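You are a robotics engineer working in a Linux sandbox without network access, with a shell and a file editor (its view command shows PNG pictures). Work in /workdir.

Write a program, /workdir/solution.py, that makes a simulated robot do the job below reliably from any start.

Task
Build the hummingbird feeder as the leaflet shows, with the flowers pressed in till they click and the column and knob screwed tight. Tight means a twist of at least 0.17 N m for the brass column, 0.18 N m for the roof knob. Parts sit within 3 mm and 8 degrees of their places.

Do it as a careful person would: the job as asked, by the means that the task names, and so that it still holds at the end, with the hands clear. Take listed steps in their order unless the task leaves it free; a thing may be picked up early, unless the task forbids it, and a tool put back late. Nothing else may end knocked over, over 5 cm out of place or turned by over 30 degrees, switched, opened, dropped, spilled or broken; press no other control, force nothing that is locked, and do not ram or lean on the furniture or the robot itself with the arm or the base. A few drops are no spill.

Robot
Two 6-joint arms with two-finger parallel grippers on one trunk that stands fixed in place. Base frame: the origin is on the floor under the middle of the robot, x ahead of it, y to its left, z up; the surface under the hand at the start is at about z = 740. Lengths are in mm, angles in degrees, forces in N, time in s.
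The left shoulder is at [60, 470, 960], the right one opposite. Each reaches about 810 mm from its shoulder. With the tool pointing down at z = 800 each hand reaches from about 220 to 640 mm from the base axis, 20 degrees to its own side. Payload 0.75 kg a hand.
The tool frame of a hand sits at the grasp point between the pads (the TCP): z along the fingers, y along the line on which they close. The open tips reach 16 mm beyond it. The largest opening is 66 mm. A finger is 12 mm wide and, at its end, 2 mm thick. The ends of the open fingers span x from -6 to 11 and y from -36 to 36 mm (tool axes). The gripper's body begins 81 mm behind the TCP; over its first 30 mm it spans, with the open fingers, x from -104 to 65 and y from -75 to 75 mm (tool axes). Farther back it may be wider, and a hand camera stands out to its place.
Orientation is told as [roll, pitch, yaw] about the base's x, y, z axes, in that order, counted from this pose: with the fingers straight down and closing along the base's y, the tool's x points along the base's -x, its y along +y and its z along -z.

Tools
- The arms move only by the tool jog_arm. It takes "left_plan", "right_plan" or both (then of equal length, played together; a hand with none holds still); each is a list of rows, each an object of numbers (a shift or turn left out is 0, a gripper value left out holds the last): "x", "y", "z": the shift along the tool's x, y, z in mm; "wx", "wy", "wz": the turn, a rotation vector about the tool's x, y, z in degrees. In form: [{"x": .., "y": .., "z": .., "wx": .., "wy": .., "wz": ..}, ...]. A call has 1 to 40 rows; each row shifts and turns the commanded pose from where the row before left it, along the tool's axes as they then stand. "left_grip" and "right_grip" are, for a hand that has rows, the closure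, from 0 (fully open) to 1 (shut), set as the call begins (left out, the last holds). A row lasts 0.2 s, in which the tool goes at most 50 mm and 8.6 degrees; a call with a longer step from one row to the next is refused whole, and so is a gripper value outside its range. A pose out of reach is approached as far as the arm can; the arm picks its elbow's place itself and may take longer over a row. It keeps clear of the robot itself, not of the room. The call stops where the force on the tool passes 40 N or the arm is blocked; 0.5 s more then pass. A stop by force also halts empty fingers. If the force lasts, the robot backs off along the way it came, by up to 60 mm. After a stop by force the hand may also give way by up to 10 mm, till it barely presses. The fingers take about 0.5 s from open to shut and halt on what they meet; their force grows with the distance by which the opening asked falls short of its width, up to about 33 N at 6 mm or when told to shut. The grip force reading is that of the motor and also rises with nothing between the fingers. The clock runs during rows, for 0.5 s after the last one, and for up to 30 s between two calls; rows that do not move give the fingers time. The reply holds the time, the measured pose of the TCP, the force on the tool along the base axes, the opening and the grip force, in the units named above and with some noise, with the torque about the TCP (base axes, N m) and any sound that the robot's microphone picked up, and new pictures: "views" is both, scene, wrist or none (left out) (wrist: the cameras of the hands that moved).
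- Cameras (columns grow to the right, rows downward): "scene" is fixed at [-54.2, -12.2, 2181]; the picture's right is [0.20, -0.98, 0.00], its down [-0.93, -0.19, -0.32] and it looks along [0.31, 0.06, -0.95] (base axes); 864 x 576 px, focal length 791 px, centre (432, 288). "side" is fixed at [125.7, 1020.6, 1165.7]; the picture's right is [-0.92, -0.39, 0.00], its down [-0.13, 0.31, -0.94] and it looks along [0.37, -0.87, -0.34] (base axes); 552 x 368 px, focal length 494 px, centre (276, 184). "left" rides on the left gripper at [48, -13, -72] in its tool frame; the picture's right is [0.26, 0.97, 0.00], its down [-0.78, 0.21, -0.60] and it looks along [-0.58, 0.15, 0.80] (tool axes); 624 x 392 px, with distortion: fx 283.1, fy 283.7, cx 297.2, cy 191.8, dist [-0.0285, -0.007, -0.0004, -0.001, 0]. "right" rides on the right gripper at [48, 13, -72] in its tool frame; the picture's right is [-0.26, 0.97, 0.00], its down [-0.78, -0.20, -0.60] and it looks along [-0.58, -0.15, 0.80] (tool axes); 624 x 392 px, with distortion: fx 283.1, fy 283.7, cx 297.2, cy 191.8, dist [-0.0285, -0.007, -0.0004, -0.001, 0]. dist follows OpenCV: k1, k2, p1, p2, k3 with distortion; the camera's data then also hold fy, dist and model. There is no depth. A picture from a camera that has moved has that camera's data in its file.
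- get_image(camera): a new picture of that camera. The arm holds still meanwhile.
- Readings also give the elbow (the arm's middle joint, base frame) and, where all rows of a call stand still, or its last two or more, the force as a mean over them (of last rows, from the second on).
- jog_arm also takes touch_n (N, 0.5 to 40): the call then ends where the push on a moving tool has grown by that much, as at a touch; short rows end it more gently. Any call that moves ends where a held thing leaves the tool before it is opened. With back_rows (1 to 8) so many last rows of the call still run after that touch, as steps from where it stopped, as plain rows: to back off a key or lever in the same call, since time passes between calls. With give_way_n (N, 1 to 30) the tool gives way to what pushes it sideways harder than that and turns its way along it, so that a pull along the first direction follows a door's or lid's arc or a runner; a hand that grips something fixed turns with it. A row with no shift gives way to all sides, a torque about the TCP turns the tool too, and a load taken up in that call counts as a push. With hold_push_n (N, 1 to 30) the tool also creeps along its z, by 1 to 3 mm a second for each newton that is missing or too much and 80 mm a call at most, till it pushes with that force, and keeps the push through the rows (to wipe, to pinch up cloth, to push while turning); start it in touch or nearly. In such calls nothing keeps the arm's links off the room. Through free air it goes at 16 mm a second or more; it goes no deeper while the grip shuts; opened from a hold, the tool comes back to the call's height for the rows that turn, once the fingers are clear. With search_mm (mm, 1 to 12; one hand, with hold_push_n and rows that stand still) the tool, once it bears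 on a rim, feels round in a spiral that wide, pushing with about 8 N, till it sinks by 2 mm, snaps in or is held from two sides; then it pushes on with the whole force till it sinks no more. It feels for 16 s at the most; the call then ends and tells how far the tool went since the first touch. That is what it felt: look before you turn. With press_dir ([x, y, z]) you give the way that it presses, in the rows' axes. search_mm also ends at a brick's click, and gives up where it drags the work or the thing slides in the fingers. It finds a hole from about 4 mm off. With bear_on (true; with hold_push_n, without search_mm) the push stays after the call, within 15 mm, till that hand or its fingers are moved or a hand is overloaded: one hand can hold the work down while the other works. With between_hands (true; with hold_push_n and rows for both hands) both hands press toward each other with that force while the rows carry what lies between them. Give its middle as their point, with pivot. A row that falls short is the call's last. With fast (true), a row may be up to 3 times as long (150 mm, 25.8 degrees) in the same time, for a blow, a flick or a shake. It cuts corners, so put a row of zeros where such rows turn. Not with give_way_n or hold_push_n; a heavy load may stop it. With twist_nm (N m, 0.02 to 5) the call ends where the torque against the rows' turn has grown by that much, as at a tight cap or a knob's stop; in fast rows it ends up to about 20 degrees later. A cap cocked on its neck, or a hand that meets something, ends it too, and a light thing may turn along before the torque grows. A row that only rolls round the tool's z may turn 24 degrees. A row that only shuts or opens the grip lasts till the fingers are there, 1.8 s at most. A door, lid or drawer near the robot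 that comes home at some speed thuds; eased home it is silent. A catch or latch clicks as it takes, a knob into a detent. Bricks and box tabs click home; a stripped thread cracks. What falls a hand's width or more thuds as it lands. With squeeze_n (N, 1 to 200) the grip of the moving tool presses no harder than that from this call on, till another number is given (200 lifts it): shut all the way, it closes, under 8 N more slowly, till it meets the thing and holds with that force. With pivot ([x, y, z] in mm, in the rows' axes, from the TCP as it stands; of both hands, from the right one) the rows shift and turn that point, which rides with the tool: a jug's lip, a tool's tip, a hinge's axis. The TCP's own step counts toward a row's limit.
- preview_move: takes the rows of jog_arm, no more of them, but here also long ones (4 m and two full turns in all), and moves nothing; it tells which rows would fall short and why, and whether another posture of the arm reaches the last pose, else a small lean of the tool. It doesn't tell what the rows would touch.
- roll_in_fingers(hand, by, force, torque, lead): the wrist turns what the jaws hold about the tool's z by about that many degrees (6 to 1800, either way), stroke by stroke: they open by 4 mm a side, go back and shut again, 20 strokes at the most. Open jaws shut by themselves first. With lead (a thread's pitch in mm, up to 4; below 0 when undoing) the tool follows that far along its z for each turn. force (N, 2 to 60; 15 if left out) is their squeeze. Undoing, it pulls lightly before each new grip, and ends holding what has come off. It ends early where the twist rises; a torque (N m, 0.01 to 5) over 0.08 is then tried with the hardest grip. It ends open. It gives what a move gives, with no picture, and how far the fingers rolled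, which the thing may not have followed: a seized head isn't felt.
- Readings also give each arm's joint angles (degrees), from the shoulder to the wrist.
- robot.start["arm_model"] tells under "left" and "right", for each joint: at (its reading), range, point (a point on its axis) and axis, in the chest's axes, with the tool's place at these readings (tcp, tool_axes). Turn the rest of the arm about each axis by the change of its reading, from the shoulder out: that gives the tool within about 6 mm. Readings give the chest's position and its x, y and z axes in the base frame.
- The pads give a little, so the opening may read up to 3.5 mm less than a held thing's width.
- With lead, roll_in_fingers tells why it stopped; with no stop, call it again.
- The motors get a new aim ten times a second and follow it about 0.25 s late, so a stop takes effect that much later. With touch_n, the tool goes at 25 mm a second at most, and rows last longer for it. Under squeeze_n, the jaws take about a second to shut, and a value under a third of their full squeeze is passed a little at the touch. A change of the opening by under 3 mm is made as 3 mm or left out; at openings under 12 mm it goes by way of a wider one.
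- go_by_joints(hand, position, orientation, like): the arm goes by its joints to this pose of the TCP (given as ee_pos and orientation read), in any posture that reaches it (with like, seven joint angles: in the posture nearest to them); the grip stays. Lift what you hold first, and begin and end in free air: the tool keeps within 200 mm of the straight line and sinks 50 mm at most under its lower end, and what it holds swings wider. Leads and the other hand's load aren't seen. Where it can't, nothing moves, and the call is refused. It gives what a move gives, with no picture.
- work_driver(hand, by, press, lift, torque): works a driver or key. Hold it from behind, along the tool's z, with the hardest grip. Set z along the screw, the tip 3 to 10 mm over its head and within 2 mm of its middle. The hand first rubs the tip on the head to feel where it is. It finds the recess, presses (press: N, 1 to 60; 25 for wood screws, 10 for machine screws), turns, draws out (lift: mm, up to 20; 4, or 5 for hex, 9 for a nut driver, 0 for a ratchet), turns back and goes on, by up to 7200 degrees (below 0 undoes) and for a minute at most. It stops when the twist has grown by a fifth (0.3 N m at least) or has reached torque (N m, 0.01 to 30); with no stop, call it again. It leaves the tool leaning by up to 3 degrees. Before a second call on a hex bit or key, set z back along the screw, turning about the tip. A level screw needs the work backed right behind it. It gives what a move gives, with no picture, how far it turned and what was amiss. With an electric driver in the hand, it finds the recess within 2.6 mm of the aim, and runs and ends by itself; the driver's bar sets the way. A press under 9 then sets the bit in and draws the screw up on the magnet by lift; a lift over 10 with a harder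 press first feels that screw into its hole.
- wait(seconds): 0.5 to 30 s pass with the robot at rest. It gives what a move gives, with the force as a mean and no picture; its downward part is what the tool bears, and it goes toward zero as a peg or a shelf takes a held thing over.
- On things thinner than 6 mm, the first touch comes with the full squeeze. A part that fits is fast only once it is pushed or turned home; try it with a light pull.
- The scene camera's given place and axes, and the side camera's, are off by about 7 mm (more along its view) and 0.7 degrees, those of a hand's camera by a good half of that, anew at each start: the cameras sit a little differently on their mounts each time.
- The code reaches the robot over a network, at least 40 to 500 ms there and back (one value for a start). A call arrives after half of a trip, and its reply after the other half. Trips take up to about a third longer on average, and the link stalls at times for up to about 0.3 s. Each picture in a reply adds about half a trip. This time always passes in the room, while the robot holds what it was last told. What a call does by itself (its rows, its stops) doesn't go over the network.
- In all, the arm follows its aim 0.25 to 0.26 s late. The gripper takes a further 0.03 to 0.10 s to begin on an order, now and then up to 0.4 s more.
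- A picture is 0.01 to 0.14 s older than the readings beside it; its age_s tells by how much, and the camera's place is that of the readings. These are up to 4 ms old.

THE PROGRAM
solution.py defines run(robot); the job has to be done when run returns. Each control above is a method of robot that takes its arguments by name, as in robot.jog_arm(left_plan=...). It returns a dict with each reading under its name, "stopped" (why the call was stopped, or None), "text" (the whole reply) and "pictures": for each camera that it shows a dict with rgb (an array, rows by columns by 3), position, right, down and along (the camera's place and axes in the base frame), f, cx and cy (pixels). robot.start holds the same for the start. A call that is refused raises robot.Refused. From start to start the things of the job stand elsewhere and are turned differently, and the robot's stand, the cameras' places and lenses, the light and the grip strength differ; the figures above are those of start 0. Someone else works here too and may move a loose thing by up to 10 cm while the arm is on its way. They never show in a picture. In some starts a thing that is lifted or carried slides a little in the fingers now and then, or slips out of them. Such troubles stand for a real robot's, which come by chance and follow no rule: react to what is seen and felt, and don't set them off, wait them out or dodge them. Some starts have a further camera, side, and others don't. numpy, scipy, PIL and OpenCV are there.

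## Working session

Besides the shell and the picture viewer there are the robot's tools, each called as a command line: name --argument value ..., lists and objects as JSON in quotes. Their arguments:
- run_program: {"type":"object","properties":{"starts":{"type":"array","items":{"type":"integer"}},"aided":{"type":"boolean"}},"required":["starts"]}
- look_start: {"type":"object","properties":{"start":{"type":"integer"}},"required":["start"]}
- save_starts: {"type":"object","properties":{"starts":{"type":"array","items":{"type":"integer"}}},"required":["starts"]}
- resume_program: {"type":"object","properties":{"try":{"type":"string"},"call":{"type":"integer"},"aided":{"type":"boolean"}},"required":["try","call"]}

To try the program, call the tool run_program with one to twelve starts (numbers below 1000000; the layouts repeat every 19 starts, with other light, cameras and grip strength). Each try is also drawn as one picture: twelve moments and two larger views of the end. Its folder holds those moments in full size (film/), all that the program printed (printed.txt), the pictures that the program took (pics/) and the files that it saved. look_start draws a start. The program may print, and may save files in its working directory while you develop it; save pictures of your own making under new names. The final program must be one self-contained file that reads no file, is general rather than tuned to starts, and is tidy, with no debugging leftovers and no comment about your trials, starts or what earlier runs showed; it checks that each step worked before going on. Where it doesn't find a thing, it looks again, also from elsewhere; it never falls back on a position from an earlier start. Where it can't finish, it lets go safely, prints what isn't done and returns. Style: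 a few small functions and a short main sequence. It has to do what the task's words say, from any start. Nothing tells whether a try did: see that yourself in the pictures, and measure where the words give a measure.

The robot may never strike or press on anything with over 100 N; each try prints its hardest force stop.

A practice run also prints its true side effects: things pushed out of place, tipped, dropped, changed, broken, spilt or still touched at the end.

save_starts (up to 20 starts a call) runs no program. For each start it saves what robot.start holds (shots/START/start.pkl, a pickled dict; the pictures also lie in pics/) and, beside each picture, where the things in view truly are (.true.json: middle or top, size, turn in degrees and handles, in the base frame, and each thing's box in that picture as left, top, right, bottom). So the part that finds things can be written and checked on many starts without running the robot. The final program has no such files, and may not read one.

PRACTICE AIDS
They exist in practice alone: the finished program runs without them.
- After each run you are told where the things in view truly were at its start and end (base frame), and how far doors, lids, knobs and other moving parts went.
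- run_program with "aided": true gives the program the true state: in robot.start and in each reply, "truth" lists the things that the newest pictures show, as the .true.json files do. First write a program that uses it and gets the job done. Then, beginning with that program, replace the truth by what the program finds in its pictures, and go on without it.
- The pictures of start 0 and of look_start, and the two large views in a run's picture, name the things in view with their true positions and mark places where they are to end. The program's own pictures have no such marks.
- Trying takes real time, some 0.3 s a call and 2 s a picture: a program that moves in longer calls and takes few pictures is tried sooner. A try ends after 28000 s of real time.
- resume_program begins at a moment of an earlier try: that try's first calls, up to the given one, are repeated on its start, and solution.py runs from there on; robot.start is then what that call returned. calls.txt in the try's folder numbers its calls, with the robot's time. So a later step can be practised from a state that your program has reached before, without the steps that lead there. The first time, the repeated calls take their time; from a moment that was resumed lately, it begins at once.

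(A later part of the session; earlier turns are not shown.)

run_program --starts '[1,2,3,5,6,7,14,16]' --aided true

```text
start 1: the program ran to its end; ended at 1187 s after 626 calls; force stops 0; side effects: none; picture: runs/041_start1/film.png
truly, at the start (base frame, mm): feeder foot middle [457.0, 11.0, 824.0], turned -98.0 degrees; ant moat middle [325.0, 238.0, 757.0], turned -18.0 degrees; bamboo spacer middle [305.0, -146.0, 757.0], turned 97.0 degrees; perch ring middle [478.0, 327.0, 750.0], turned -90.0 degrees; nectar basin middle [496.0, 157.0, 754.0], turned -90.0 degrees; feeder cover middle [483.0, -152.0, 750.0], turned -15.0 degrees; feeder roof middle [484.0, -337.0, 757.0], turned -90.0 degrees; feeder flower middle [331.0, 46.0, 753.0], turned -153.0 degrees; feeder flower middle [284.0, -349.0, 753.0], turned 155.0 degrees; feeder flower middle [301.0, -62.0, 753.0], turned -137.0 degrees; feeder flower middle [391.0, 131.0, 753.0], turned 153.0 degrees; brass column middle [297.0, -251.0, 751.0], turned -1.0 degrees; roof knob middle [354.0, -75.0, 755.0], turned -75.0 degrees; shaft cap middle [385.0, -491.0, 758.0], turned -90.0 degrees; crab trap leaflet middle [681.0, -207.0, 873.0], turned 90.0 degrees; steel thumb nut middle [385.0, -561.0, 757.0], turned -90.0 degrees
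truly, at the end (base frame, mm): feeder foot middle [363.0, 83.0, 824.0], turned -132.0 degrees; ant moat middle [363.0, 83.0, 775.0], turned 135.0 degrees; bamboo spacer middle [364.0, 82.0, 809.0], turned 144.0 degrees; perch ring middle [363.0, 83.0, 836.0], turned -132.0 degrees; nectar basin middle [364.0, 83.0, 860.0], turned -44.0 degrees; feeder cover middle [363.0, 83.0, 884.0], turned -45.0 degrees; feeder roof middle [484.0, -337.0, 757.0], turned -90.0 degrees; feeder flower middle [333.0, 53.0, 880.0], turned -117.0 degrees; feeder flower middle [275.0, -339.0, 749.0], turned 155.0 degrees; feeder flower middle [394.0, 114.0, 881.0], turned -179.0 degrees; feeder flower middle [333.0, 114.0, 880.0], turned -148.0 degrees; brass column middle [297.0, -251.0, 751.0], turned -1.0 degrees; roof knob middle [354.0, -75.0, 755.0], turned -75.0 degrees; shaft cap middle [385.0, -491.0, 758.0], turned -90.0 degrees; steel thumb nut middle [385.0, -561.0, 757.0], turned -90.0 degrees; little crank middle [450.0, -579.0, 781.0], turned -90.0 degrees
Trouble: the feeder is not where it was
Trouble: the flower is not in the fingers
Trouble: the right hand did not get there
Trouble: the right hand did not get there
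Trouble: the right hand did not get there
Trouble: the right hand did not get there
Trouble: the right hand did not get there
Giving up, as this step keeps going wrong. Not done: flower, column, screwing the column, roof, knob, screwing

start 2: the program ran to its end; ended at 1555 s after 978 calls; force stops 0; side effects: none; picture: runs/041_start2/film.png
truly, at the start (base frame, mm): feeder foot middle [519.0, 43.0, 824.0], turned -88.0 degrees; ant moat middle [359.0, 263.0, 757.0], turned -88.0 degrees; bamboo spacer middle [349.0, 101.0, 757.0], turned -77.0 degrees; perch ring middle [475.0, 461.0, 750.0], turned -135.0 degrees; nectar basin middle [544.0, 235.0, 754.0], turned -89.0 degrees; feeder cover middle [536.0, -114.0, 750.0], turned -93.0 degrees; feeder roof middle [542.0, -273.0, 757.0], turned -88.0 degrees; feeder flower middle [355.0, 171.0, 753.0], turned -95.0 degrees; feeder flower middle [339.0, -14.0, 753.0], turned -51.0 degrees; feeder flower middle [551.0, -380.0, 753.0], turned 5.0 degrees; feeder flower middle [343.0, -135.0, 753.0], turned -60.0 degrees; brass column middle [360.0, -217.0, 752.0], turned 17.0 degrees; roof knob middle [375.0, -368.0, 755.0], turned -140.0 degrees; shaft cap middle [435.0, -441.0, 758.0], turned -90.0 degrees; steel thumb nut middle [435.0, -511.0, 757.0], turned -90.0 degrees; hummingbird feeder leaflet middle [729.0, 267.0, 873.0], turned -90.0 degrees
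truly, at the end (base frame, mm): feeder foot middle [422.0, 86.0, 824.0], turned -139.0 degrees; ant moat middle [422.0, 87.0, 775.0], turned 40.0 degrees; bamboo spacer middle [423.0, 86.0, 809.0], turned -53.0 degrees; perch ring middle [421.0, 86.0, 836.0], turned 128.0 degrees; nectar basin middle [422.0, 86.0, 860.0], turned -142.0 degrees; feeder cover middle [422.0, 87.0, 884.0], turned -141.0 degrees; feeder roof middle [422.0, 86.0, 949.0], turned 20.0 degrees; feeder flower middle [395.0, 120.0, 880.0], turned 9.0 degrees; feeder flower middle [449.0, 53.0, 880.0], turned -111.0 degrees; feeder flower middle [389.0, 59.0, 880.0], turned -7.0 degrees; feeder flower middle [455.0, 114.0, 880.0], turned -99.0 degrees; brass column middle [422.0, 86.0, 936.0], turned -130.0 degrees; roof knob middle [422.0, 86.0, 981.0], turned -26.0 degrees; shaft cap middle [435.0, -441.0, 758.0], turned -90.0 degrees; steel thumb nut middle [435.0, -511.0, 757.0], turned -90.0 degrees; little crank middle [500.0, -529.0, 781.0], turned -90.0 degrees
Trouble: the feeder is not where it was
The feeder is built.

start 3: the program ran to its end; ended at 2855 s after 1394 calls; force stops 5, the hardest at 40 N; side effects: none; picture: runs/041_start3/film.png
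truly, at the start (base frame, mm): feeder foot middle [425.0, 57.0, 824.0], turned -87.0 degrees; ant moat middle [381.0, 239.0, 757.0], turned -67.0 degrees; bamboo spacer middle [353.0, -84.0, 757.0], turned 77.0 degrees; perch ring middle [528.0, 377.0, 750.0], turned -90.0 degrees; nectar basin middle [522.0, 209.0, 754.0], turned -83.0 degrees; feeder cover middle [552.0, -99.0, 750.0], turned -88.0 degrees; feeder roof middle [546.0, -260.0, 757.0], turned -87.0 degrees; feeder flower middle [513.0, -367.0, 753.0], turned 158.0 degrees; feeder flower middle [334.0, -147.0, 753.0], turned -100.0 degrees; feeder flower middle [532.0, 35.0, 753.0], turned 90.0 degrees; feeder flower middle [382.0, -152.0, 749.0], turned -48.0 degrees; brass column middle [332.0, -276.0, 751.0], turned -179.0 degrees; roof knob middle [419.0, -258.0, 763.0], turned -79.0 degrees; shaft cap middle [435.0, -441.0, 758.0], turned -90.0 degrees
truly, at the end (base frame, mm): feeder foot middle [374.0, 71.0, 824.0], turned -49.0 degrees; ant moat middle [373.0, 71.0, 775.0], turned 131.0 degrees; bamboo spacer middle [373.0, 72.0, 809.0], turned 36.0 degrees; perch ring middle [374.0, 71.0, 836.0], turned -140.0 degrees; nectar basin middle [374.0, 71.0, 860.0], turned -144.0 degrees; feeder cover middle [374.0, 71.0, 884.0], turned -54.0 degrees; feeder roof middle [546.0, -260.0, 757.0], turned -87.0 degrees; feeder flower middle [399.0, 36.0, 880.0], turned 83.0 degrees; feeder flower middle [349.0, 106.0, 880.0], turned -86.0 degrees; feeder flower middle [401.0, 72.0, 888.0], turned 51.0 degrees; feeder flower middle [339.0, 46.0, 880.0], turned 149.0 degrees; brass column middle [332.0, -276.0, 751.0], turned -179.0 degrees; roof knob middle [419.0, -258.0, 763.0], turned -79.0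 degrees; shaft cap middle [435.0, -441.0, 758.0], turned -90.0 degrees; steel thumb nut middle [435.0, -511.0, 757.0], turned -90.0 degrees; little crank middle [500.0, -529.0, 781.0], turned -90.0 degrees
Trouble: something keeps the fingers from the flower
Trouble: the right hand did not get there
Trouble: the flower is not where it was
Trouble: the flower is not where it was
Trouble: the right hand did not get there
Trouble: the flower is not where it was
Trouble: the flower is not where it was
Giving up, as this step keeps going wrong. Not done: flower, column, screwing the column, roof, knob, screwing

start 5: the program ran to its end; ended at 1896 s after 994 calls; force stops 0; side effects: none; picture: runs/041_start5/film.png
truly, at the start (base frame, mm): feeder foot middle [434.0, -41.0, 824.0], turned -100.0 degrees; ant moat middle [346.0, 162.0, 757.0], turned -179.0 degrees; bamboo spacer middle [334.0, 71.0, 757.0], turned 30.0 degrees; perch ring middle [473.0, 312.0, 750.0], turned -101.0 degrees; nectar basin middle [503.0, 118.0, 754.0], turned -90.0 degrees; feeder cover middle [495.0, -200.0, 750.0], turned -90.0 degrees; feeder roof middle [493.0, -388.0, 757.0], turned -96.0 degrees; feeder flower middle [324.0, -224.0, 753.0], turned 29.0 degrees; feeder flower middle [303.0, -132.0, 753.0], turned -54.0 degrees; feeder flower middle [307.0, -458.0, 753.0], turned 178.0 degrees; feeder flower middle [404.0, -200.0, 749.0], turned 104.0 degrees; brass column middle [290.0, -317.0, 751.0], turned 58.0 degrees; roof knob middle [304.0, -10.0, 755.0], turned -173.0 degrees; hummingbird feeder leaflet middle [681.0, 170.0, 873.0], turned -91.0 degrees; crab trap leaflet middle [681.0, -257.0, 873.0], turned 90.0 degrees; shaft cap middle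 [385.0, -541.0, 758.0], turned -90.0 degrees
truly, at the end (base frame, mm): feeder foot middle [363.0, -33.0, 824.0], turned 157.0 degrees; ant moat middle [363.0, -33.0, 775.0], turned 67.0 degrees; bamboo spacer middle [362.0, -33.0, 809.0], turned 9.0 degrees; perch ring middle [363.0, -33.0, 836.0], turned -117.0 degrees; nectar basin middle [363.0, -33.0, 860.0], turned 152.0 degrees; feeder cover middle [363.0, -33.0, 884.0], turned 152.0 degrees; feeder roof middle [363.0, -33.0, 949.0], turned -120.0 degrees; feeder flower middle [383.0, 5.0, 880.0], turned -74.0 degrees; feeder flower middle [401.0, -53.0, 880.0], turned 130.0 degrees; feeder flower middle [325.0, -13.0, 880.0], turned 48.0 degrees; feeder flower middle [343.0, -71.0, 880.0], turned -113.0 degrees; brass column middle [363.0, -33.0, 936.0], turned 91.0 degrees; roof knob middle [363.0, -33.0, 981.0], turned 172.0 degrees; shaft cap middle [385.0, -541.0, 758.0], turned -90.0 degrees; steel thumb nut middle [385.0, -611.0, 757.0], turned -90.0 degrees; little crank middle [450.0, -629.0, 781.0], turned -90.0 degrees
Trouble: the right hand did not get there
Trouble: the feeder is not where it was
The feeder is built.

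start 6: the program ran to its end; ended at 1822 s after 747 calls; force stops 1, the hardest at 40 N; side effects: none; picture: runs/041_start6/film.png
truly, at the start (base frame, mm): feeder foot middle [489.0, 13.0, 824.0], turned -95.0 degrees; ant moat middle [361.0, 149.0, 757.0], turned -160.0 degrees; bamboo spacer middle [305.0, 253.0, 757.0], turned 72.0 degrees; perch ring middle [473.0, 331.0, 750.0], turned -91.0 degrees; nectar basin middle [504.0, 161.0, 754.0], turned -92.0 degrees; feeder cover middle [495.0, -150.0, 750.0], turned -90.0 degrees; feeder roof middle [498.0, -317.0, 757.0], turned -90.0 degrees; feeder flower middle [300.0, -444.0, 753.0], turned -31.0 degrees; feeder flower middle [379.0, 19.0, 753.0], turned 26.0 degrees; feeder flower middle [297.0, -1.0, 753.0], turned 113.0 degrees; feeder flower middle [294.0, -104.0, 753.0], turned 155.0 degrees; brass column middle [388.0, -88.0, 751.0], turned -5.0 degrees; roof knob middle [301.0, -225.0, 755.0], turned -31.0 degrees; crab trap leaflet middle [681.0, -207.0, 873.0], turned 90.0 degrees; shaft cap middle [385.0, -491.0, 758.0], turned -90.0 degrees
truly, at the end (base frame, mm): feeder foot middle [378.0, 60.0, 824.0], turned -134.0 degrees; ant moat middle [378.0, 61.0, 775.0], turned 136.0 degrees; bamboo spacer middle [378.0, 60.0, 809.0], turned 118.0 degrees; perch ring middle [379.0, 60.0, 836.0], turned -134.0 degrees; nectar basin middle [378.0, 60.0, 860.0], turned -133.0 degrees; feeder cover middle [379.0, 60.0, 884.0], turned -41.0 degrees; feeder roof middle [498.0, -317.0, 757.0], turned -90.0 degrees; feeder flower middle [350.0, 28.0, 880.0], turned -70.0 degrees; feeder flower middle [409.0, -65.0, 753.0], turned 163.0 degrees; feeder flower middle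 [346.0, 88.0, 880.0], turned 23.0 degrees; feeder flower middle [407.0, 92.0, 880.0], turned 152.0 degrees; brass column middle [388.0, -88.0, 751.0], turned -5.0 degrees; roof knob middle [301.0, -225.0, 755.0], turned -31.0 degrees; crab trap leaflet middle [693.0, -201.0, 873.0], turned 92.0 degrees; hummingbird feeder leaflet middle [678.0, 221.0, 873.0], turned -89.0 degrees; trap frame middle [895.0, 5.0, 806.0], turned 90.0 degrees
Trouble: the flower is not where it was
Trouble: the right hand did not get there
Trouble: the right hand did not get there
Trouble: the right hand did not get there
Trouble: the right hand did not get there
Trouble: the flower is not in the fingers
Giving up, as this step keeps going wrong. Not done: flower, column, screwing the column, roof, knob, screwing
Trouble: the flower is not in the fingers

start 7: the program ran to its end; ended at 1634 s after 683 calls; force stops 1, the hardest at 40 N; side effects: wfeeder flower3 is still touched; picture: runs/041_start7/film.png
truly, at the start (base frame, mm): feeder foot middle [445.0, 58.0, 824.0], turned -97.0 degrees; ant moat middle [323.0, 246.0, 757.0], turned 138.0 degrees; bamboo spacer middle [294.0, 4.0, 757.0], turned 87.0 degrees; perch ring middle [481.0, 375.0, 750.0], turned -93.0 degrees; nectar basin middle [481.0, 212.0, 754.0], turned -88.0 degrees; feeder cover middle [474.0, -97.0, 750.0], turned -84.0 degrees; feeder roof middle [488.0, -267.0, 757.0], turned -90.0 degrees; feeder flower middle [412.0, -373.0, 753.0], turned -111.0 degrees; feeder flower middle [341.0, 130.0, 753.0], turned -51.0 degrees; feeder flower middle [293.0, -332.0, 753.0], turned 60.0 degrees; feeder flower middle [331.0, 57.0, 753.0], turned -155.0 degrees; brass column middle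 [312.0, -232.0, 752.0], turned 163.0 degrees; roof knob middle [492.0, -375.0, 755.0], turned 178.0 degrees; shaft cap middle [385.0, -441.0, 758.0], turned -90.0 degrees; steel thumb nut middle [385.0, -511.0, 757.0], turned -90.0 degrees; little crank middle [450.0, -529.0, 781.0], turned -90.0 degrees
truly, at the end (base frame, mm): feeder foot middle [395.0, 67.0, 824.0], turned -133.0 degrees; ant moat middle [395.0, 67.0, 775.0], turned 138.0 degrees; bamboo spacer middle [394.0, 67.0, 809.0], turned 27.0 degrees; perch ring middle [395.0, 68.0, 836.0], turned -134.0 degrees; nectar basin middle [394.0, 67.0, 860.0], turned -42.0 degrees; feeder cover middle [395.0, 67.0, 884.0], turned -130.0 degrees; feeder roof middle [488.0, -267.0, 757.0], turned -90.0 degrees; feeder flower middle [412.0, -373.0, 753.0], turned -111.0 degrees; feeder flower middle [461.0, 13.0, 753.0], turned 151.0 degrees; feeder flower middle [519.0, -61.0, 783.0], turned 131.0 degrees; feeder flower middle [422.0, 101.0, 880.0], turned -102.0 degrees; brass column middle [312.0, -232.0, 752.0], turned 163.0 degrees; roof knob middle [492.0, -375.0, 755.0], turned 178.0 degrees; crab trap leaflet middle [681.0, -157.0, 873.0], turned 90.0 degrees; hummingbird feeder leaflet middle [679.0, 267.0, 873.0], turned -90.0 degrees; trap roof middle [860.0, -223.0, 753.0], turned 90.0 degrees
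Trouble: the flower has shifted in the fingers
Trouble: the flower has shifted in the fingers
Trouble: the flower has shifted in the fingers
Trouble: the flower has shifted in the fingers
Trouble: the flower has shifted in the fingers
Trouble: the flower has shifted in the fingers
Giving up, as this step keeps going wrong. Not done: flower, flower, flower, column, screwing the column, roof
Trouble: the flower has shifted in the fingers

start 14: the program ran to its end; ended at 1987 s after 1106 calls; force stops 1, the hardest at 46 N; side effects: none; picture: runs/041_start14/film.png
truly, at the start (base frame, mm): feeder foot middle [463.0, 15.0, 824.0], turned -84.0 degrees; ant moat middle [301.0, 249.0, 757.0], turned -141.0 degrees; bamboo spacer middle [302.0, 86.0, 757.0], turned 85.0 degrees; perch ring middle [461.0, 322.0, 750.0], turned -96.0 degrees; nectar basin middle [500.0, 159.0, 754.0], turned -90.0 degrees; feeder cover middle [495.0, -159.0, 750.0], turned -100.0 degrees; feeder roof middle [488.0, -317.0, 757.0], turned -90.0 degrees; feeder flower middle [388.0, 133.0, 753.0], turned 148.0 degrees; feeder flower middle [308.0, -2.0, 753.0], turned -108.0 degrees; feeder flower middle [357.0, -40.0, 753.0], turned 173.0 degrees; feeder flower middle [301.0, -74.0, 753.0], turned -50.0 degrees; brass column middle [384.0, -436.0, 757.0], turned 90.0 degrees; roof knob middle [296.0, -382.0, 755.0], turned -106.0 degrees; shaft cap middle [385.0, -491.0, 758.0], turned -90.0 degrees; hummingbird feeder leaflet middle [679.0, 217.0, 873.0], turned -90.0 degrees; crab trap leaflet middle [681.0, -207.0, 873.0], turned 90.0 degrees
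truly, at the end (base frame, mm): feeder foot middle [428.0, 94.0, 824.0], turned -60.0 degrees; ant moat middle [429.0, 94.0, 775.0], turned -152.0 degrees; bamboo spacer middle [428.0, 93.0, 809.0], turned 24.0 degrees; perch ring middle [428.0, 94.0, 836.0], turned -154.0 degrees; nectar basin middle [428.0, 95.0, 860.0], turned -64.0 degrees; feeder cover middle [428.0, 94.0, 884.0], turned -154.0 degrees; feeder roof middle [428.0, 94.0, 949.0], turned -96.0 degrees; feeder flower middle [447.0, 56.0, 880.0], turned 116.0 degrees; feeder flower middle [409.0, 133.0, 880.0], turned -109.0 degrees; feeder flower middle [467.0, 113.0, 880.0], turned 72.0 degrees; feeder flower middle [390.0, 75.0, 880.0], turned -47.0 degrees; brass column middle [428.0, 94.0, 936.0], turned -173.0 degrees; roof knob middle [428.0, 94.0, 981.0], turned -138.0 degrees; shaft cap middle [385.0, -491.0, 758.0], turned -90.0 degrees; steel thumb nut middle [385.0, -561.0, 757.0], turned -90.0 degrees; little crank middle [450.0, -579.0, 781.0], turned -90.0 degrees
Trouble: the feeder is not where it was
Trouble: the left hand was stopped: stopped in row 5 (left hand): the force on the tool passed its limit at 46
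Trouble: the right hand did not get there
The feeder is built.

start 16: the program ran to its end; ended at 1294 s after 810 calls; force stops 0; side effects: wfeeder flower4 is still touched; picture: runs/041_start16/film.png
truly, at the start (base frame, mm): feeder foot middle [479.0, 1.0, 824.0], turned -78.0 degrees; ant moat middle [345.0, 121.0, 757.0], turned -2.0 degrees; bamboo spacer middle [297.0, 4.0, 757.0], turned -56.0 degrees; perch ring middle [454.0, 407.0, 750.0], turned 89.0 degrees; nectar basin middle [490.0, 202.0, 754.0], turned -100.0 degrees; feeder cover middle [500.0, -148.0, 750.0], turned -90.0 degrees; feeder roof middle [478.0, -344.0, 757.0], turned -2.0 degrees; feeder flower middle [297.0, -144.0, 753.0], turned -113.0 degrees; feeder flower middle [363.0, -88.0, 753.0], turned 20.0 degrees; feeder flower middle [293.0, -401.0, 753.0], turned -27.0 degrees; feeder flower middle [375.0, -416.0, 753.0], turned 1.0 degrees; brass column middle [426.0, -210.0, 751.0], turned -10.0 degrees; roof knob middle [309.0, -303.0, 755.0], turned 121.0 degrees; shaft cap middle [385.0, -491.0, 758.0], turned -90.0 degrees; steel thumb nut middle [385.0, -561.0, 757.0], turned -90.0 degrees; little crank middle [450.0, -579.0, 781.0], turned -90.0 degrees
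truly, at the end (base frame, mm): feeder foot middle [400.0, 73.0, 824.0], turned -41.0 degrees; ant moat middle [400.0, 73.0, 775.0], turned -41.0 degrees; bamboo spacer middle [400.0, 72.0, 809.0], turned -98.0 degrees; perch ring middle [400.0, 73.0, 836.0], turned 46.0 degrees; nectar basin middle [400.0, 73.0, 860.0], turned -40.0 degrees; feeder cover middle [400.0, 73.0, 884.0], turned -37.0 degrees; feeder roof middle [478.0, -344.0, 757.0], turned -2.0 degrees; feeder flower middle [366.0, 99.0, 880.0], turned -68.0 degrees; feeder flower middle [426.0, 107.0, 880.0], turned 17.0 degrees; feeder flower middle [374.0, 39.0, 881.0], turned -68.0 degrees; feeder flower middle [492.0, 110.0, 1032.0], turned 135.0 degrees; brass column middle [424.0, -210.0, 751.0], turned -3.0 degrees; roof knob middle [309.0, -303.0, 755.0], turned 121.0 degrees; hummingbird feeder leaflet middle [677.0, 218.0, 873.0], turned -90.0 degrees; steering oar middle [570.0, 666.0, 782.0], turned -90.0 degrees; crab trap leaflet middle [681.0, -207.0, 873.0], turned 90.0 degrees
Trouble: the right hand did not get there
Trouble: the right hand did not get there
Trouble: the right hand did not get there
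Trouble: the right hand did not get there
Trouble: the flower does not go in
Trouble: the right hand did not get there
Giving up, as this step keeps going wrong. Not done: flower, column, screwing the column, roof, knob, screwing
Trouble: the right hand did not get there
```

```bash
cd /workdir; cat > lg.sh <<'E'
#!/bin/bash
# lg.sh run [before] : trouble context
grep -v -E "^   (press|stroke|drag)|^  track" runs/$1/log.txt | grep -B${2:-3} -E "^TROUBLE" | cut -c1-${3:-190} | head -${4:-40}
E
chmod +x lg.sh; ./lg.sh 041_start1 4; echo ======; ./lg.sh 041_start16 3 190 34
```

```text
   peck [ 2.2 -2.8 15.5] [ 2.  -3.2 15.4] [ 1.6 -3.8 15. ] [ 0.5 -4.4 14.5] [-0.8, 5.0, 36.2]
   peck [ -5.6   3.3 -20.8] [5.7, -11.2, -5.6]
  lowered 1 [ 0.9   4.53 -2.32  0.47 -0.18 -0.08] [2.7, -2.6, 6.7]
Trouble: the feeder is not where it was
TROUBLE at call 155
--
  plan flower right tilt -40 final [397.  54. 876.] cost 13 here 0
  seen [ 0.11 -0.49  0.7   0.02 -0.1   0.97] 0.57 0.63
  gripped 5.5 [-1.08 -0.6   0.43]
Trouble: the flower is not in the fingers
TROUBLE at call 566
--
  found flower [ 283.03 -326.64  741.84] 66 0.55
  plan flower right tilt -70 final [398.  53. 875.] cost 188 here 170
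  jog: right right hand out of reach, approached as far as the arm can: row 23 (row 23: the arm would meet the robot's body; short by 5.0 mm and 0.0 degrees)
Trouble: the right hand did not get there
TROUBLE at call 583
--
  on the feeder? 0
  found flower [ 274.58 -342.13  772.28] 175 0.51
  plan flower right tilt 135 final [515. -52. 756.] cost 30 here 0
Trouble: the right hand did not get there
TROUBLE at call 600
Trouble: the right hand did not get there
TROUBLE at call 607
Trouble: the right hand did not get there
TROUBLE at call 618
Trouble: the right hand did not get there
TROUBLE at call 625
======
  plan foot left tilt 30 final [386.  75. 740.] cost 0 here 0
  gripped 11.9 [0.38 0.26 0.68]
Trouble: the feeder is not where it was
TROUBLE at call 91
--
  plan foot left tilt 30 final [386.  75. 740.] cost 0 here 0
  gripped 11.9 [ 0.39  0.16 -0.34]
Trouble: the feeder is not where it was
TROUBLE at call 129
--
  plan flower right tilt 40 final [421.  39. 875.] cost 8 here 0
  jog: right right hand out of reach, approached as far as the arm can: row 29 (row 29: the arm can't take that pose from this posture; short by 22.0 mm and 3.0 degrees)
Trouble: the right hand did not get there
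TROUBLE at call 491
Trouble: the right hand did not get there
TROUBLE at call 498
  jog: right right hand out of reach, approached as far as the arm can: row 10 (row 10: joint 5 at its end (1 is at the shoulder); short by 13.0 mm and 5.0 degrees)
  jog: right right hand out of reach, approached as far as the arm can: row 1 (row 1: joint 5 at its end (1 is at the shoulder); short by 9.0 mm and 5.0 degrees)
Trouble: the right hand did not get there
TROUBLE at call 506
  jog: right right hand out of reach, approached as far as the arm can: row 21 (row 21: the arm can't take that pose from this posture; short by 10.0 mm and 3.0 degrees)
Trouble: the right hand did not get there
TROUBLE at call 513
--
   peck [0.7 0.8 0.9] [1.1 1.4 0.7] [1.6 1.9 0.3] [1.7 2.4 0.2] [2.3, 0.8, 16.4]
   peck [-0.2  0.5  0.1] [ 0.4  0.5 -0.2] [ 0.6  0.5 -0.3] [ 0.2 -0.1 -1. ] [1.3, -0.4, 17.9]
Trouble: the flower does not go in
TROUBLE at call 803
  jog: right right hand out of reach, approached as far as the arm can: row 5 (row 5: the arm can't take that pose from this posture; short by 21.0 mm and 5.0 degrees)
Trouble: the right hand did not get there
TROUBLE at call 809
```

```bash
cd /workdir; grep -v -E "^   (press|stroke)" runs/041_start1/log.txt | sed -n 1,60p | cut -c1-210
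```

```text
calibration 3748 1536 859 0.147
== checkpoint survey call 38 t 108
  site [460.07  11.01] -> [365.94  70.  ] [504. 621.] 53.0 room 112.0
  plan flower left tilt 0 final [335. 370. 740.] cost 0 here 0
  seen [ 0.01  1.4   0.28  0.16 -0.09  3.56] 0.61 0.51
  gripped 27.0 [-0.16  0.25 -0.43]
  hold [-1.44 -0.15  1.55  0.01  0.41  0.1 ] 0.52 0.52 27.0
  set down [ 2.28 -1.01  0.98 -0.39 -0.6  -0.11] [-5.7, 2.5, 24.7]
  plan flower left tilt 0 final [375. 450. 740.] cost 0 here 0
  seen [0.46 1.3  0.41 0.01 0.06 1.09] 0.69 0.36
  gripped 27.0 [ 0.65 -0.17 -0.52]
  hold [-1.38 -0.02  0.85  0.04 -0.84 -0.22] 0.5 0.5 27.0
  set down [-0.68 -0.89  1.82 -0.03  0.14  0.14] [-4.8, -1.0, 12.3]
  plan foot right tilt 30 final [366.  70. 740.] cost 0 here 0
  track [ 0.75 -0.01 -0.27 -0.04 -0.12 -1.99] other hold  top [ 0.   0.  -0.2 -3.1] [0.59]
  gripped 11.8 [-1.12  2.08 -3.59]
   drag [-90.7  67.5   0.    1.2  -1.  -34.5] [-2.3, -2.9, -12.9] 11.8
   drag [-82.1  60.   -0.8   1.9  -0.6 -26.3] [10.4, 3.8, -3.5] 11.8
   drag [-67.1  46.7  -2.4   2.3   0.2 -19.9] [10.6, 4.8, -5.0] 11.8
   drag [-31.9  25.3  -2.7   2.3  -0.3 -14.3] [2.5, 4.0, -13.6] 11.8
   drag [-12.1  12.7  -7.1   2.5   0.4  -5.4] [-5.2, -10.1, -15.2] 11.8
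   drag [-4.1  0.9 -8.9  2.1  0.6 -0.9] [-3.2, -6.2, -12.7] 11.8
   drag [-1.7 -1.6 -8.1  1.9  0.7 -0.1] [-3.9, -7.8, -11.9] 11.8
  track [-0.2  -0.04  0.31  0.1   0.2   0.12] other [-1.22  2.53 -0.91] hold  top [-0.  -0.   0.2  0.2] [0.67]
== checkpoint 1 call 106 t 240
  plan ant moat left tilt 45 final [368.  71. 767.] cost 25 here 9
  seen [ 0.07 -0.47 -0.29 -0.25  0.   -1.73] 0.65 0.29
  gripped 24.8 [-1.9   1.97 -0.3 ]
  hold [ 0.2  -0.54 -0.41  0.08  1.11 -0.55] 0.45 0.45 24.8
  track [ 1.14 -0.36 -0.55 -0.14  0.29 -0.57] other [-4.35 -0.37  1.33] [-1.02 -1.45  0.36] hold [ 0.22  0.66 -0.53  0.1  -1.44  0.36] top [ 0.   0.  -0.4 -0.9] [0.59 0.5 ]
   peck [ 2.2 -2.8 15.5] [ 2.  -3.2 15.4] [ 1.6 -3.8 15. ] [ 0.5 -4.4 14.5] [-0.8, 5.0, 36.2]
   peck [ -5.6   3.3 -20.8] [5.7, -11.2, -5.6]
  lowered 1 [ 0.9   4.53 -2.32  0.47 -0.18 -0.08] [2.7, -2.6, 6.7]
  track [ 0.01 -0.29  0.53 -0.01  0.03  0.57] other [-0.22  1.26 -0.42] hold  top [-0.  -0.  -0.2  1.2] [0.42 0.23]
Trouble: the feeder is not where it was
TROUBLE at call 155
  found feeder [366.3   82.47 740.01] 2.0 0.6
  track [-0.52  0.63 -0.71  0.1   0.04 -0.3 ] other [1.26 1.61 0.11] hold  top [-0.   0.  -0.5 -0.5] [0.65]
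  on the feeder? 0.59
  plan ant moat left tilt 45 final [366.  83. 757.] cost 35 here 13
  seen [-0.56 -1.54 -0.78 -0.25  0.19  0.16] 0.66 0.37
  gripped 24.8 [ 1.13 -0.44  1.52]
  lowered 1 [-0.15  0.25 -0.44 -0.02  0.03  0.3 ] [-5.4, 2.0, 1.8]
  track [-1.17 -1.88 -1.1   0.05  0.06  1.44] other [0. 0. 0.] hold  top [ 0.1 -0.1 -0.8 -0.3] [0.72 0.7 ]
  top 0.7 0.38 -0.7
== checkpoint 2 call 192 t 401
  plan spacer left tilt 35 final [365.  85. 799.] cost 12 here 1
  seen [-0.73  0.   -0.67 -0.26 -0.15  0.04] 0.82 0.64
  gripped 28.5 [ 1.22 -2.5   3.16]
  hold [-0.93 -0.08  1.04 -0.35 -0.21  0.23] 0.82 0.82 28.5
  track [-2.07 -0.83  0.6  -0.1  -0.04 -0.47] other [ 0.73  0.32 -2.06] [ 1.65  1.67 -2.14] hold [-0.48  0.35 -0.72 -0.08 -0.01  0.07] top [ 0.   0.  -0.2  0. ] [0.61 0.28 0.66]
   peck [ 0.7 -0.9 -1.1] [ 0.1 -0.6 -4. ] [-0.6, 0.4, 0.9]
  lowered 1 [ 0.22  0.23 -0.24 -0.07  0.19 -0.22] [-0.2, -1.8, 1.8]
  track [-1.72  0.62 -1.17  0.01  0.15  0.09] other [1.83 0.46 0.57] hold  top [-0.2 -0.2  1.2 -0. ] [0.69 0.61 0.74]
  top 0.74 0.82 1.1
== checkpoint 3 call 228 t 464
  plan perch ring left tilt 0 final [365.  82. 833.] cost 0 here 0
  seen [ 0.11 -0.67 -0.25  0.12  0.06  0.26] 0.69 0.68
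  gripped 24.8 [-0.4  -0.11 -0.77]
  hold [0.66 0.06 0.15 0.23 0.02 0.28] 0.64 0.64 24.8
```

```bash
cd /workdir; c(){ awk -v a=$2 -v b=$3 '$1>=a&&$1<=b' runs/$1/calls.log | sed 's/jog_arm//; s/right_//g; s/left_//g; s/| None//; s/None //g; s/, .squeeze_n.: 200//' | cut -c1-${4:-200}; }; q(){ awk -v a=$2 -v b=$3 '$1>=a&&$1<=b{printf "%s %s q:",$1,$2; for(i=3;i<=8;i++) printf " %.0f",$i; printf "  aim:"; for(i=9;i<=14;i++) printf " %.0f",$i; print ""}' runs/$1/trace.txt; }; declare -f c q > fn.sh; c 041_start1 558 568; q 041_start1 558 568;  c 041_start1 581 584 330; q 041_start1 581 584; c 041_start1 597 607; q 041_start1 597 607
```

```text
558 1005.7  {'plan': 1} | [308.9, -357.8, 787.0] [-0.9, 43.0, -25.0] [-2.1, 0.1, -3.4] [-0.03, -0.18, -0.05] 37.0 0.0  
559 1006.9  {'plan': 3} | [301.3, -348.9, 775.0] [0.5, 41.6, -24.1] [2.3, -0.9, 2.7] [0.03, 0.15, 0.07] 37.0 0.2  
560 1007.8  {'plan': 1} | [296.3, -350.5, 771.1] [-0.5, 42.3, -24.8] [3.1, 0.7, 2.4] [0.06, -0.06, -0.03] 37.0 0.1  
561 1008.6  {'plan': 1} | [294.7, -350.2, 771.2] [-0.6, 42.8, -25.0] [2.2, 0.4, 5.3] [0.04, -0.23, -0.06] 37.0 0.7  
562 1009.4  {'plan': 1} | [294.4, -350.2, 771.0] [-0.5, 42.8, -24.8] [0.7, -0.2, 10.4] [0.14, -0.21, -0.11] 37.0 0.2  
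563 1010.3  {'plan': 1} | [294.4, -350.4, 770.7] [-0.3, 42.9, -24.5] [0.5, 0.0, 12.1] [0.23, -0.15, -0.12] 37.0 0.3  
564 1011.1  {'plan': 1} | [294.2, -350.6, 770.6] [-0.4, 42.9, -24.5] [2.3, 0.3, 11.6] [0.21, -0.16, -0.14] 37.0 0.6  
565 1012.0  {'plan': 1} | [294.1, -350.8, 770.4] [-0.6, 42.9, -24.7] [3.5, -0.2, 15.3] [0.33, -0.09, -0.13] 37.4 0.7  
566 1013.2  {'plan': 1, 'grip': 1.0} | [292.8, -352.0, 769.9] [-1.9, 43.1, -25.8] [0.7, -0.7, 15.8] [-0.03, 0.11, -0.07] 5.5 32.7  
567 1014.0  {'plan': 1, 'grip': 0.0} | [321.2, 423.0, 1019.0] [-1.3, 0.8, -8.6] [2.6, -0.7, -0.6] [-0.05, -0.01, 0.03] 65.9 0.1  
568 1015.1  {'plan': 2} | [319.6, 423.2, 1026.9] [-1.3, 1.1, -8.7] [-0.3, -0.7, -3.4] [0.0, -0.16, 0.01] 65.9 0.1  
558 0 q: 9 32 114 22 73 19  aim: 9 31 113 22 74 20
559 0 q: 10 33 116 24 69 18  aim: 10 33 116 24 69 18
560 0 q: 10 33 117 24 69 18  aim: 10 34 117 23 69 18
561 0 q: 10 33 117 24 69 18  aim: 10 35 117 23 69 18
562 0 q: 10 33 117 24 69 18  aim: 10 35 116 23 69 18
563 0 q: 10 33 117 24 69 18  aim: 10 35 116 23 69 18
564 0 q: 10 33 117 24 69 18  aim: 10 35 116 23 69 19
565 0 q: 10 34 117 24 69 18  aim: 10 35 116 22 69 19
566 0 q: 10 34 117 24 69 19  aim: 10 35 116 22 69 19
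567 1 q: -9 -17 115 -1 82 -0  aim: -9 -17 115 -0 82 -0
568 1 q: -9 -17 114 -1 84 -0  aim: -9 -18 113 -1 84 -0
581 1065.4  {'plan': 31} | [117.7, -381.3, 945.4] [-8.6, -15.2, 21.1] [1.4, 1.7, 0.2] [0.12, 0.01, 0.04] 65.9 0.0  
582 1065.4 get_image {'camera': 'right'}  | taken
583 1077.5  {'plan': 25, 'grip': 0.0} | [192.5, -308.2, 856.5] [-3.1, 17.8, 72.2] [0.2, 2.1, 2.6] [-0.16, 0.1, -0.03] 65.9 0.1  right hand out of reach, approached as far as the arm can: row 23 (row 23: the arm would meet the robot's body; short by 5.0 mm and 0.0 degrees)
584 1078.3  {'plan': 1, 'grip': 0.0} | [323.6, 422.8, 1021.9] [-0.7, 1.1, -8.6] [0.0, 0.3, -0.6] [0.01, -0.01, 0.02] 65.9 0.0  
581 0 q: 91 -51 152 -17 82 74  aim: 113 -60 158 -24 86 101
583 0 q: 58 -1 137 -8 61 -10  aim: 55 -4 144 -10 46 -7
584 1 q: -10 -16 114 -1 83 -1  aim: -9 -16 114 -0 83 -0
597 1122.1 get_image {'camera': 'right'}  | taken
598 1129.2  {'plan': 31} | [114.3, -379.2, 945.2] [-8.1, -15.3, 23.8] [1.7, 2.6, -1.0] [0.16, -0.01, 0.08] 65.9 0.1  
599 1129.2 get_image {'camera': 'right'}  | taken
600 1145.0  {'plan': 30, 'grip': 0.0} | [229.0, -275.5, 832.1] [-42.7, 37.6, -4.7] [1.4, 2.0, 1.1] [-0.1, 0.12, -0.05] 65.9 0.0  
601 1145.8  {'plan': 1, 'grip': 0.0} | [322.6, 422.7, 1019.8] [-1.5, 1.5, -8.5] [-0.1, -0.1, -0.4] [0.02, 0.03, 0.01] 65.9 0.0  
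602 1146.9  {'plan': 2} | [321.6, 423.0, 1027.1] [-1.5, 2.2, -8.6] [-1.0, 0.5, -3.6] [-0.04, -0.14, 0.0] 65.9 0.0  
603 1147.7  {'plan': 1, 'grip': 0.0} | [321.7, 423.0, 1027.6] [-1.5, 2.1, -8.6] [-0.2, 0.2, -3.7] [-0.05, -0.13, -0.02] 65.9 0.1  
604 1148.5  {'plan': 1, 'grip': 0.0} | [228.5, -276.4, 831.0] [-42.8, 37.7, -4.8] [1.0, 1.4, 1.0] [-0.1, 0.11, -0.03] 65.9 0.1  
605 1150.4  {'plan': 6} | [225.9, -279.1, 878.0] [-45.6, 39.2, -6.5] [-0.6, -1.2, -4.3] [0.14, -0.13, 0.03] 65.9 0.0  
606 1151.2  {'plan': 1, 'grip': 0.0} | [226.0, -278.7, 879.1] [-45.5, 39.2, -6.4] [-1.4, -1.2, -4.0] [0.13, -0.15, 0.01] 65.9 0.0  
607 1155.5  {'plan': 18} | [336.6, -388.3, 1039.8] [-7.7, -4.2, 14.5] [5.2, 2.2, 3.0] [-0.04, 0.18, -0.05] 65.9 0.1  
598 0 q: 93 -52 153 -17 82 73  aim: 117 -61 159 -24 86 102
600 0 q: 50 35 103 -1 96 40  aim: 47 25 108 1 89 38
601 1 q: -9 -16 115 -2 83 -0  aim: -9 -16 114 -1 83 -0
602 1 q: -9 -16 113 -2 85 -0  aim: -9 -17 112 -1 85 -0
603 1 q: -9 -16 113 -2 85 -0  aim: -9 -17 112 -1 85 -0
604 0 q: 50 35 104 -1 96 40  aim: 47 25 108 1 89 38
605 0 q: 50 30 103 -1 104 40  aim: 47 17 107 1 98 38
606 0 q: 50 30 103 -1 104 40  aim: 47 17 107 1 98 38
607 0 q: 22 -15 111 -8 82 9  aim: 7 -28 119 2 75 -3
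```

```bash
cd /workdir; . ./fn.sh; c 041_start16 488 498 260; q 041_start16 488 498; grep -B8 -A3 "TROUBLE at call 91" runs/041_start16/log.txt | cut -c1-200;  grep -B4 -A3 "TROUBLE at call 129" runs/041_start16/log.txt | cut -c1-200
```

```text
488 845.5  {'plan': 1, 'grip': 0.0} | [345.9, 37.0, 921.1] [1.6, -18.1, 40.7] [3.8, 6.0, -1.6] [0.12, -0.07, 0.03] 65.9 0.2  
489 853.6  {'plan': 32} | [333.7, 428.6, 1006.5] [0.9, 2.3, -9.8] [-0.9, 0.3, -2.5] [0.01, -0.14, 0.02] 65.9 0.0  
490 860.1  {'plan': 40, 'grip': 0.0} | [389.4, -299.4, 936.9] [20.6, -45.2, -0.1] [5.3, 2.1, 0.3] [0.04, 0.04, 0.04] 65.9 0.0  right hand out of reach, approached as far as the arm can: row 29 (row 29: the arm can't take that pose from this posture; short by 2
491 862.6  {'plan': 5, 'grip': 0.0} | [385.9, -278.9, 930.3] [28.5, -46.5, -4.9] [-0.9, 0.0, 3.4] [-0.04, 0.1, -0.02] 65.9 0.1  
492 863.4  {'plan': 1, 'grip': 0.0} | [334.4, 428.6, 1008.1] [0.9, 2.0, -9.7] [-0.3, -0.4, -1.7] [0.0, -0.1, -0.04] 65.9 0.0  
493 864.6  {'plan': 3} | [335.2, 430.5, 1026.5] [0.9, 2.7, -9.3] [0.3, -0.9, -4.8] [-0.03, -0.17, -0.03] 65.9 0.0  
494 865.4  {'plan': 1, 'grip': 0.0} | [335.1, 430.5, 1026.9] [0.9, 2.8, -9.3] [-0.1, -0.8, -4.2] [-0.03, -0.18, -0.01] 65.9 0.1  
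495 866.4  {'plan': 1, 'grip': 0.0} | [384.1, -277.6, 928.6] [26.9, -47.2, -1.7] [-1.5, 0.4, 2.1] [-0.06, 0.05, -0.01] 65.9 0.0  
496 868.4  {'plan': 6} | [400.4, -273.9, 1020.9] [41.6, -57.2, -14.1] [0.8, -0.1, -2.3] [-0.11, 0.09, -0.06] 65.9 0.1  
497 869.1  {'plan': 1, 'grip': 0.0} | [400.6, -273.9, 1021.4] [41.5, -57.4, -14.0] [1.1, -0.5, -3.1] [-0.1, 0.09, -0.05] 65.9 0.0  
498 873.5  {'plan': 17} | [348.8, -555.5, 1068.8] [-29.3, -26.4, -24.3] [-1.3, 0.5, -2.0] [-0.05, -0.05, 0.03] 65.9 0.0  
488 0 q: 62 37 64 -6 62 23  aim: 62 34 64 -5 63 23
489 1 q: -9 -13 114 1 81 0  aim: -9 -13 114 2 80 -0
490 0 q: 27 -12 143 70 1 -52  aim: 20 -2 164 31 -27 -10
491 0 q: 29 -10 145 -14 -9 37  aim: 27 -12 143 70 1 -52
492 1 q: -9 -13 114 1 81 0  aim: -9 -13 114 2 80 -0
493 1 q: -9 -13 111 1 85 0  aim: -9 -14 111 2 85 -1
494 1 q: -9 -13 111 1 85 0  aim: -9 -14 111 2 85 -1
495 0 q: 29 -9 145 -20 -9 40  aim: 27 -12 143 70 1 -52
496 0 q: 28 -19 142 -27 -10 48  aim: 27 -22 137 -71 -1 90
497 0 q: 28 -19 142 -26 -10 47  aim: 27 -22 137 -71 -1 90
498 0 q: 8 -18 116 141 -80 -135  aim: 9 -17 109 -43 89 44
   drag [-48.8  36.1  -4.   -2.3  -1.4  18.2] [12.0, -10.5, -7.6] 11.9
   drag [-29.2  21.7  -5.6  -2.1  -1.1  10.8] [10.8, -8.8, -7.6] 11.9
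   drag [-9.   5.9 -7.2 -2.3 -1.   2.8] [10.8, -7.3, -8.7] 11.9
   drag [-4.2  1.9 -8.2 -2.3 -0.6  0.4] [10.5, -7.8, -6.5] 11.9
   drag [-3.9  1.4 -8.6 -1.9 -0.2  0.3] [11.5, -8.0, -5.7] 11.9
   drag [-3.1  0.9 -9.2 -1.6  0.1  0.2] [11.8, -7.5, -4.0] 11.9
  track [-0.61  0.47  0.47 -0.03  0.01  0.71] other [ 0.76  0.43 -0.28] hold  top [-0.   0.   0.3  1.1] [0.34]
Trouble: the feeder is not where it was
TROUBLE at call 91
  found feeder [407.42  57.44 739.94] 0.0 0.68
  track [ 1.34 -1.13 -1.26  0.11  0.02  0.39] other [-0.31  2.22 -0.34] hold  top [ 0.  -0.  -0.9  0.6] [0.71]
  site [408.77  56.3 ] -> [385.89  75.  ] [512. 635.] 8.0 room 117.0
   drag [-4.   1.9 -7.6 -0.3  0.5  0.3] [11.6, -10.8, 0.3] 11.9
   drag [-1.9  0.8 -8.6 -0.   0.8  0.4] [11.5, -10.0, 2.4] 11.9
  track [ 0.09  0.28 -0.03 -0.07 -0.05  0.81] other [ 0.49  0.25 -0.15] hold  top [ 0.   0.  -0.   1.3] [0.33]
Trouble: the feeder is not where it was
TROUBLE at call 129
  found feeder [402.68  61.05 739.91] 1.0 0.68
  track [ 1.79 -1.66 -2.02  0.06 -0.    0.32] other [-0.5   2.92  0.27] hold  top [ 0.  -0.  -1.4  0.5] [0.74]
  site [404.48  59.37] -> [385.89  75.  ] [512. 635.] 7.0 room 117.0
```

```bash
cd /workdir; ./lg.sh 041_start3 4 200 90 | grep -v "^--"
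```

```text
== checkpoint 6 call 256 t 483
  plan flower right tilt 55 final [417.  97. 875.] cost 66 here 8
  seen [-0.52 -1.07  0.26 -0.1   0.05  1.76] 0.65 0.53
Trouble: something keeps the fingers from the flower
TROUBLE at call 264
   peck [ 1.9 -1.4 -0.2] [ 2.6 -2.  -1.3] [ 3.1 -2.4 -1.7] [ 4.  -2.7 -2.7] [1.9, -3.0, 11.7]
   peck [ 0.4 -0.5  2. ] [ 0.2  0.1 -2.1] [ 0.7 -0.5 -2.9] [ 0.6 -0.3 -3. ] [-1.6, 0.8, 7.2]
  jog: left stopped in row 3 (left hand): the force on the tool passed its limit at 40 N (the readings are from after the stop); the commanded pose is now the measured one
Trouble: the left hand was stopped: stopped in row 3 (left hand): the force on the tool passed its limit at 40 N (the readings are from after the stop); the commanded pose is now the measured one
TROUBLE at call 356
  found flower [413.17 -52.23 750.16] 67 0.46
  plan flower right tilt 45 final [415.  33. 874.] cost 121 here 111
  seen [ 0.17 -0.4   0.54 -0.98  0.38  0.4 ] 0.17 0.41
Trouble: the flower is not where it was
TROUBLE at call 380
  found flower [477.59 206.84 743.76] 67 0.51
  plan flower left tilt -70 final [418.  95. 874.] cost 32 here 16
  seen [ 0.69  0.93  2.18  0.92  0.34 -0.42] 0.05 0.11
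Trouble: the flower is not where it was
TROUBLE at call 405
   peck [ 0.2 -2.1  0.6] [-0.2 -3.5 -0.1] [-0.5 -3.8 -0.4] [-0.8 -4.  -0.5] [4.5, -3.4, 18.8]
   peck [ 0.2 -1.7 -0.8] [ 0.7 -1.8 -1. ] [ 0.8 -2.  -1.2] [ 0.9 -1.8 -1.5] [4.1, -5.2, 17.4]
  jog: left stopped in row 3 (left hand): the force on the tool passed its limit at 40 N (the readings are from after the stop); the commanded pose is now the measured one
Trouble: the left hand was stopped: stopped in row 3 (left hand): the force on the tool passed its limit at 40 N (the readings are from after the stop); the commanded pose is now the measured one
TROUBLE at call 630
   peck [-0.6 -2.2  3.2] [-0.2 -2.4  2.7] [-0.1 -2.3  2.7] [-0.1 -2.2  2.7] [9.4, -12.9, 28.0]
   peck [ 1.3 -0.9  2.6] [ 1.3 -1.   2.6] [ 1.5 -1.4  2.2] [ 1.5 -1.3  2.2] [9.1, -13.0, 35.6]
  jog: left stopped in row 1 (left hand): the force on the tool passed its limit at 40 N (the readings are from after the stop); the commanded pose is now the measured one
Trouble: the left hand was stopped: stopped in row 1 (left hand): the force on the tool passed its limit at 40 N (the readings are from after the stop); the commanded pose is now the measured one
TROUBLE at call 722
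   peck [ 0.5 -0.4 -0.7] [ 0.  -0.2 -1.7] [-0.  -0.3 -1.8] [-0.1 -0.1 -2. ] [-0.5, 1.5, 10.2]
   peck [-0.   0.3 -0.6] [ 0.1 -0.5 -1.8] [ 0.2 -0.4 -1.8] [ 0.3 -0.7 -1.9] [-3.6, 4.9, 9.8]
   peck [-0.5  0.1 -0.4] [-0.2  0.8 -1.6] [-0.3  0.7 -1.7] [-0.4  0.9 -2. ] [1.2, -0.5, 9.8]
Trouble: the flower does not go in
TROUBLE at call 1041
  gripped 26.9 [-0.85 -0.64 -1.05]
  hold [-0.21 -0.1   0.7  -0.28  2.01 -0.02] 0.43 0.43 26.9
  jog: right stopped in row 2 (right hand): the force on the tool passed its limit at 40 N (the readings are from after the stop); the commanded pose is now the measured one
Trouble: the right hand was stopped: stopped in row 2 (right hand): the force on the tool passed its limit at 40 N (the readings are from after the stop); the commanded pose is now the measured one
TROUBLE at call 1123
  hold [-0.7  -0.04  2.13 -0.18 -0.27  0.14] 0.41 0.41 26.9
   peck [-0.4 -0.4 -2.4] [-0.2  0.2 -3.7] [1.9, 2.6, 3.5]
  jog: right stopped in row 3 (right hand): the force on the tool passed its limit at 40 N (the readings are from after the stop); the commanded pose is now the measured one
Trouble: the right hand was stopped: stopped in row 3 (right hand): the force on the tool passed its limit at 40 N (the readings are from after the stop); the commanded pose is now the measured one
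TROUBLE at call 1189
  found flower [537.91 -30.68 742.68] 1 0.6
  plan flower right tilt 35 final [408.  94. 874.] cost 8 here 0
  seen [-0.02  0.68 -1.02 -0.45  0.23  1.26] 0.54 0.62
Trouble: something keeps the fingers from the flower
TROUBLE at call 1226
== checkpoint 9 call 1302 t 2500
  plan flower right tilt 140 final [ 517. -122.  756.] cost 64 here 31
  jog: right right hand out of reach, approached as far as the arm can: row 12 (row 12: the arm can't take that pose from this posture; short by 7.0 mm and 2.0 degrees)
Trouble: the right hand did not get there
TROUBLE at call 1304
  found flower [ 491.33 -567.59  764.67] 179 0.45
  plan flower right tilt 140 final [ 517. -122.  756.] cost 183 here 150
  seen [ 0.13  0.1   0.19 -0.18  0.05 -3.58] 0.22 0.36
Trouble: the flower is not where it was
TROUBLE at call 1322
  found flower [ 371.7  -534.34  743.49] 62 0.49
  plan flower right tilt 40 final [410.  91. 874.] cost 80 here 72
  seen [ 0.02  1.01  0.41  2.91  0.97 -1.63] 0.15 0.16
Trouble: the flower is not where it was
TROUBLE at call 1340
  found flower [ 428.32 -586.89  765.59] 179 0.47
  plan flower right tilt -135 final [ 505. -110.  756.] cost 163 here 132
  jog: right right hand out of reach, approached as far as the arm can: row 16 (row 16: the arm can't take that pose from this posture; short by 8.0 mm and 1.0 degrees)
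Trouble: the right hand did not get there
TROUBLE at call 1357
  found flower [ 492.47 -551.31  742.6 ] 71 0.45
  plan flower right tilt -40 final [401.  31. 874.] cost 154 here 142
  seen [-0.23 -0.9  -0.03 -1.46  0.55  0.52] 0.21 0.35
Trouble: the flower is not where it was
TROUBLE at call 1375
```

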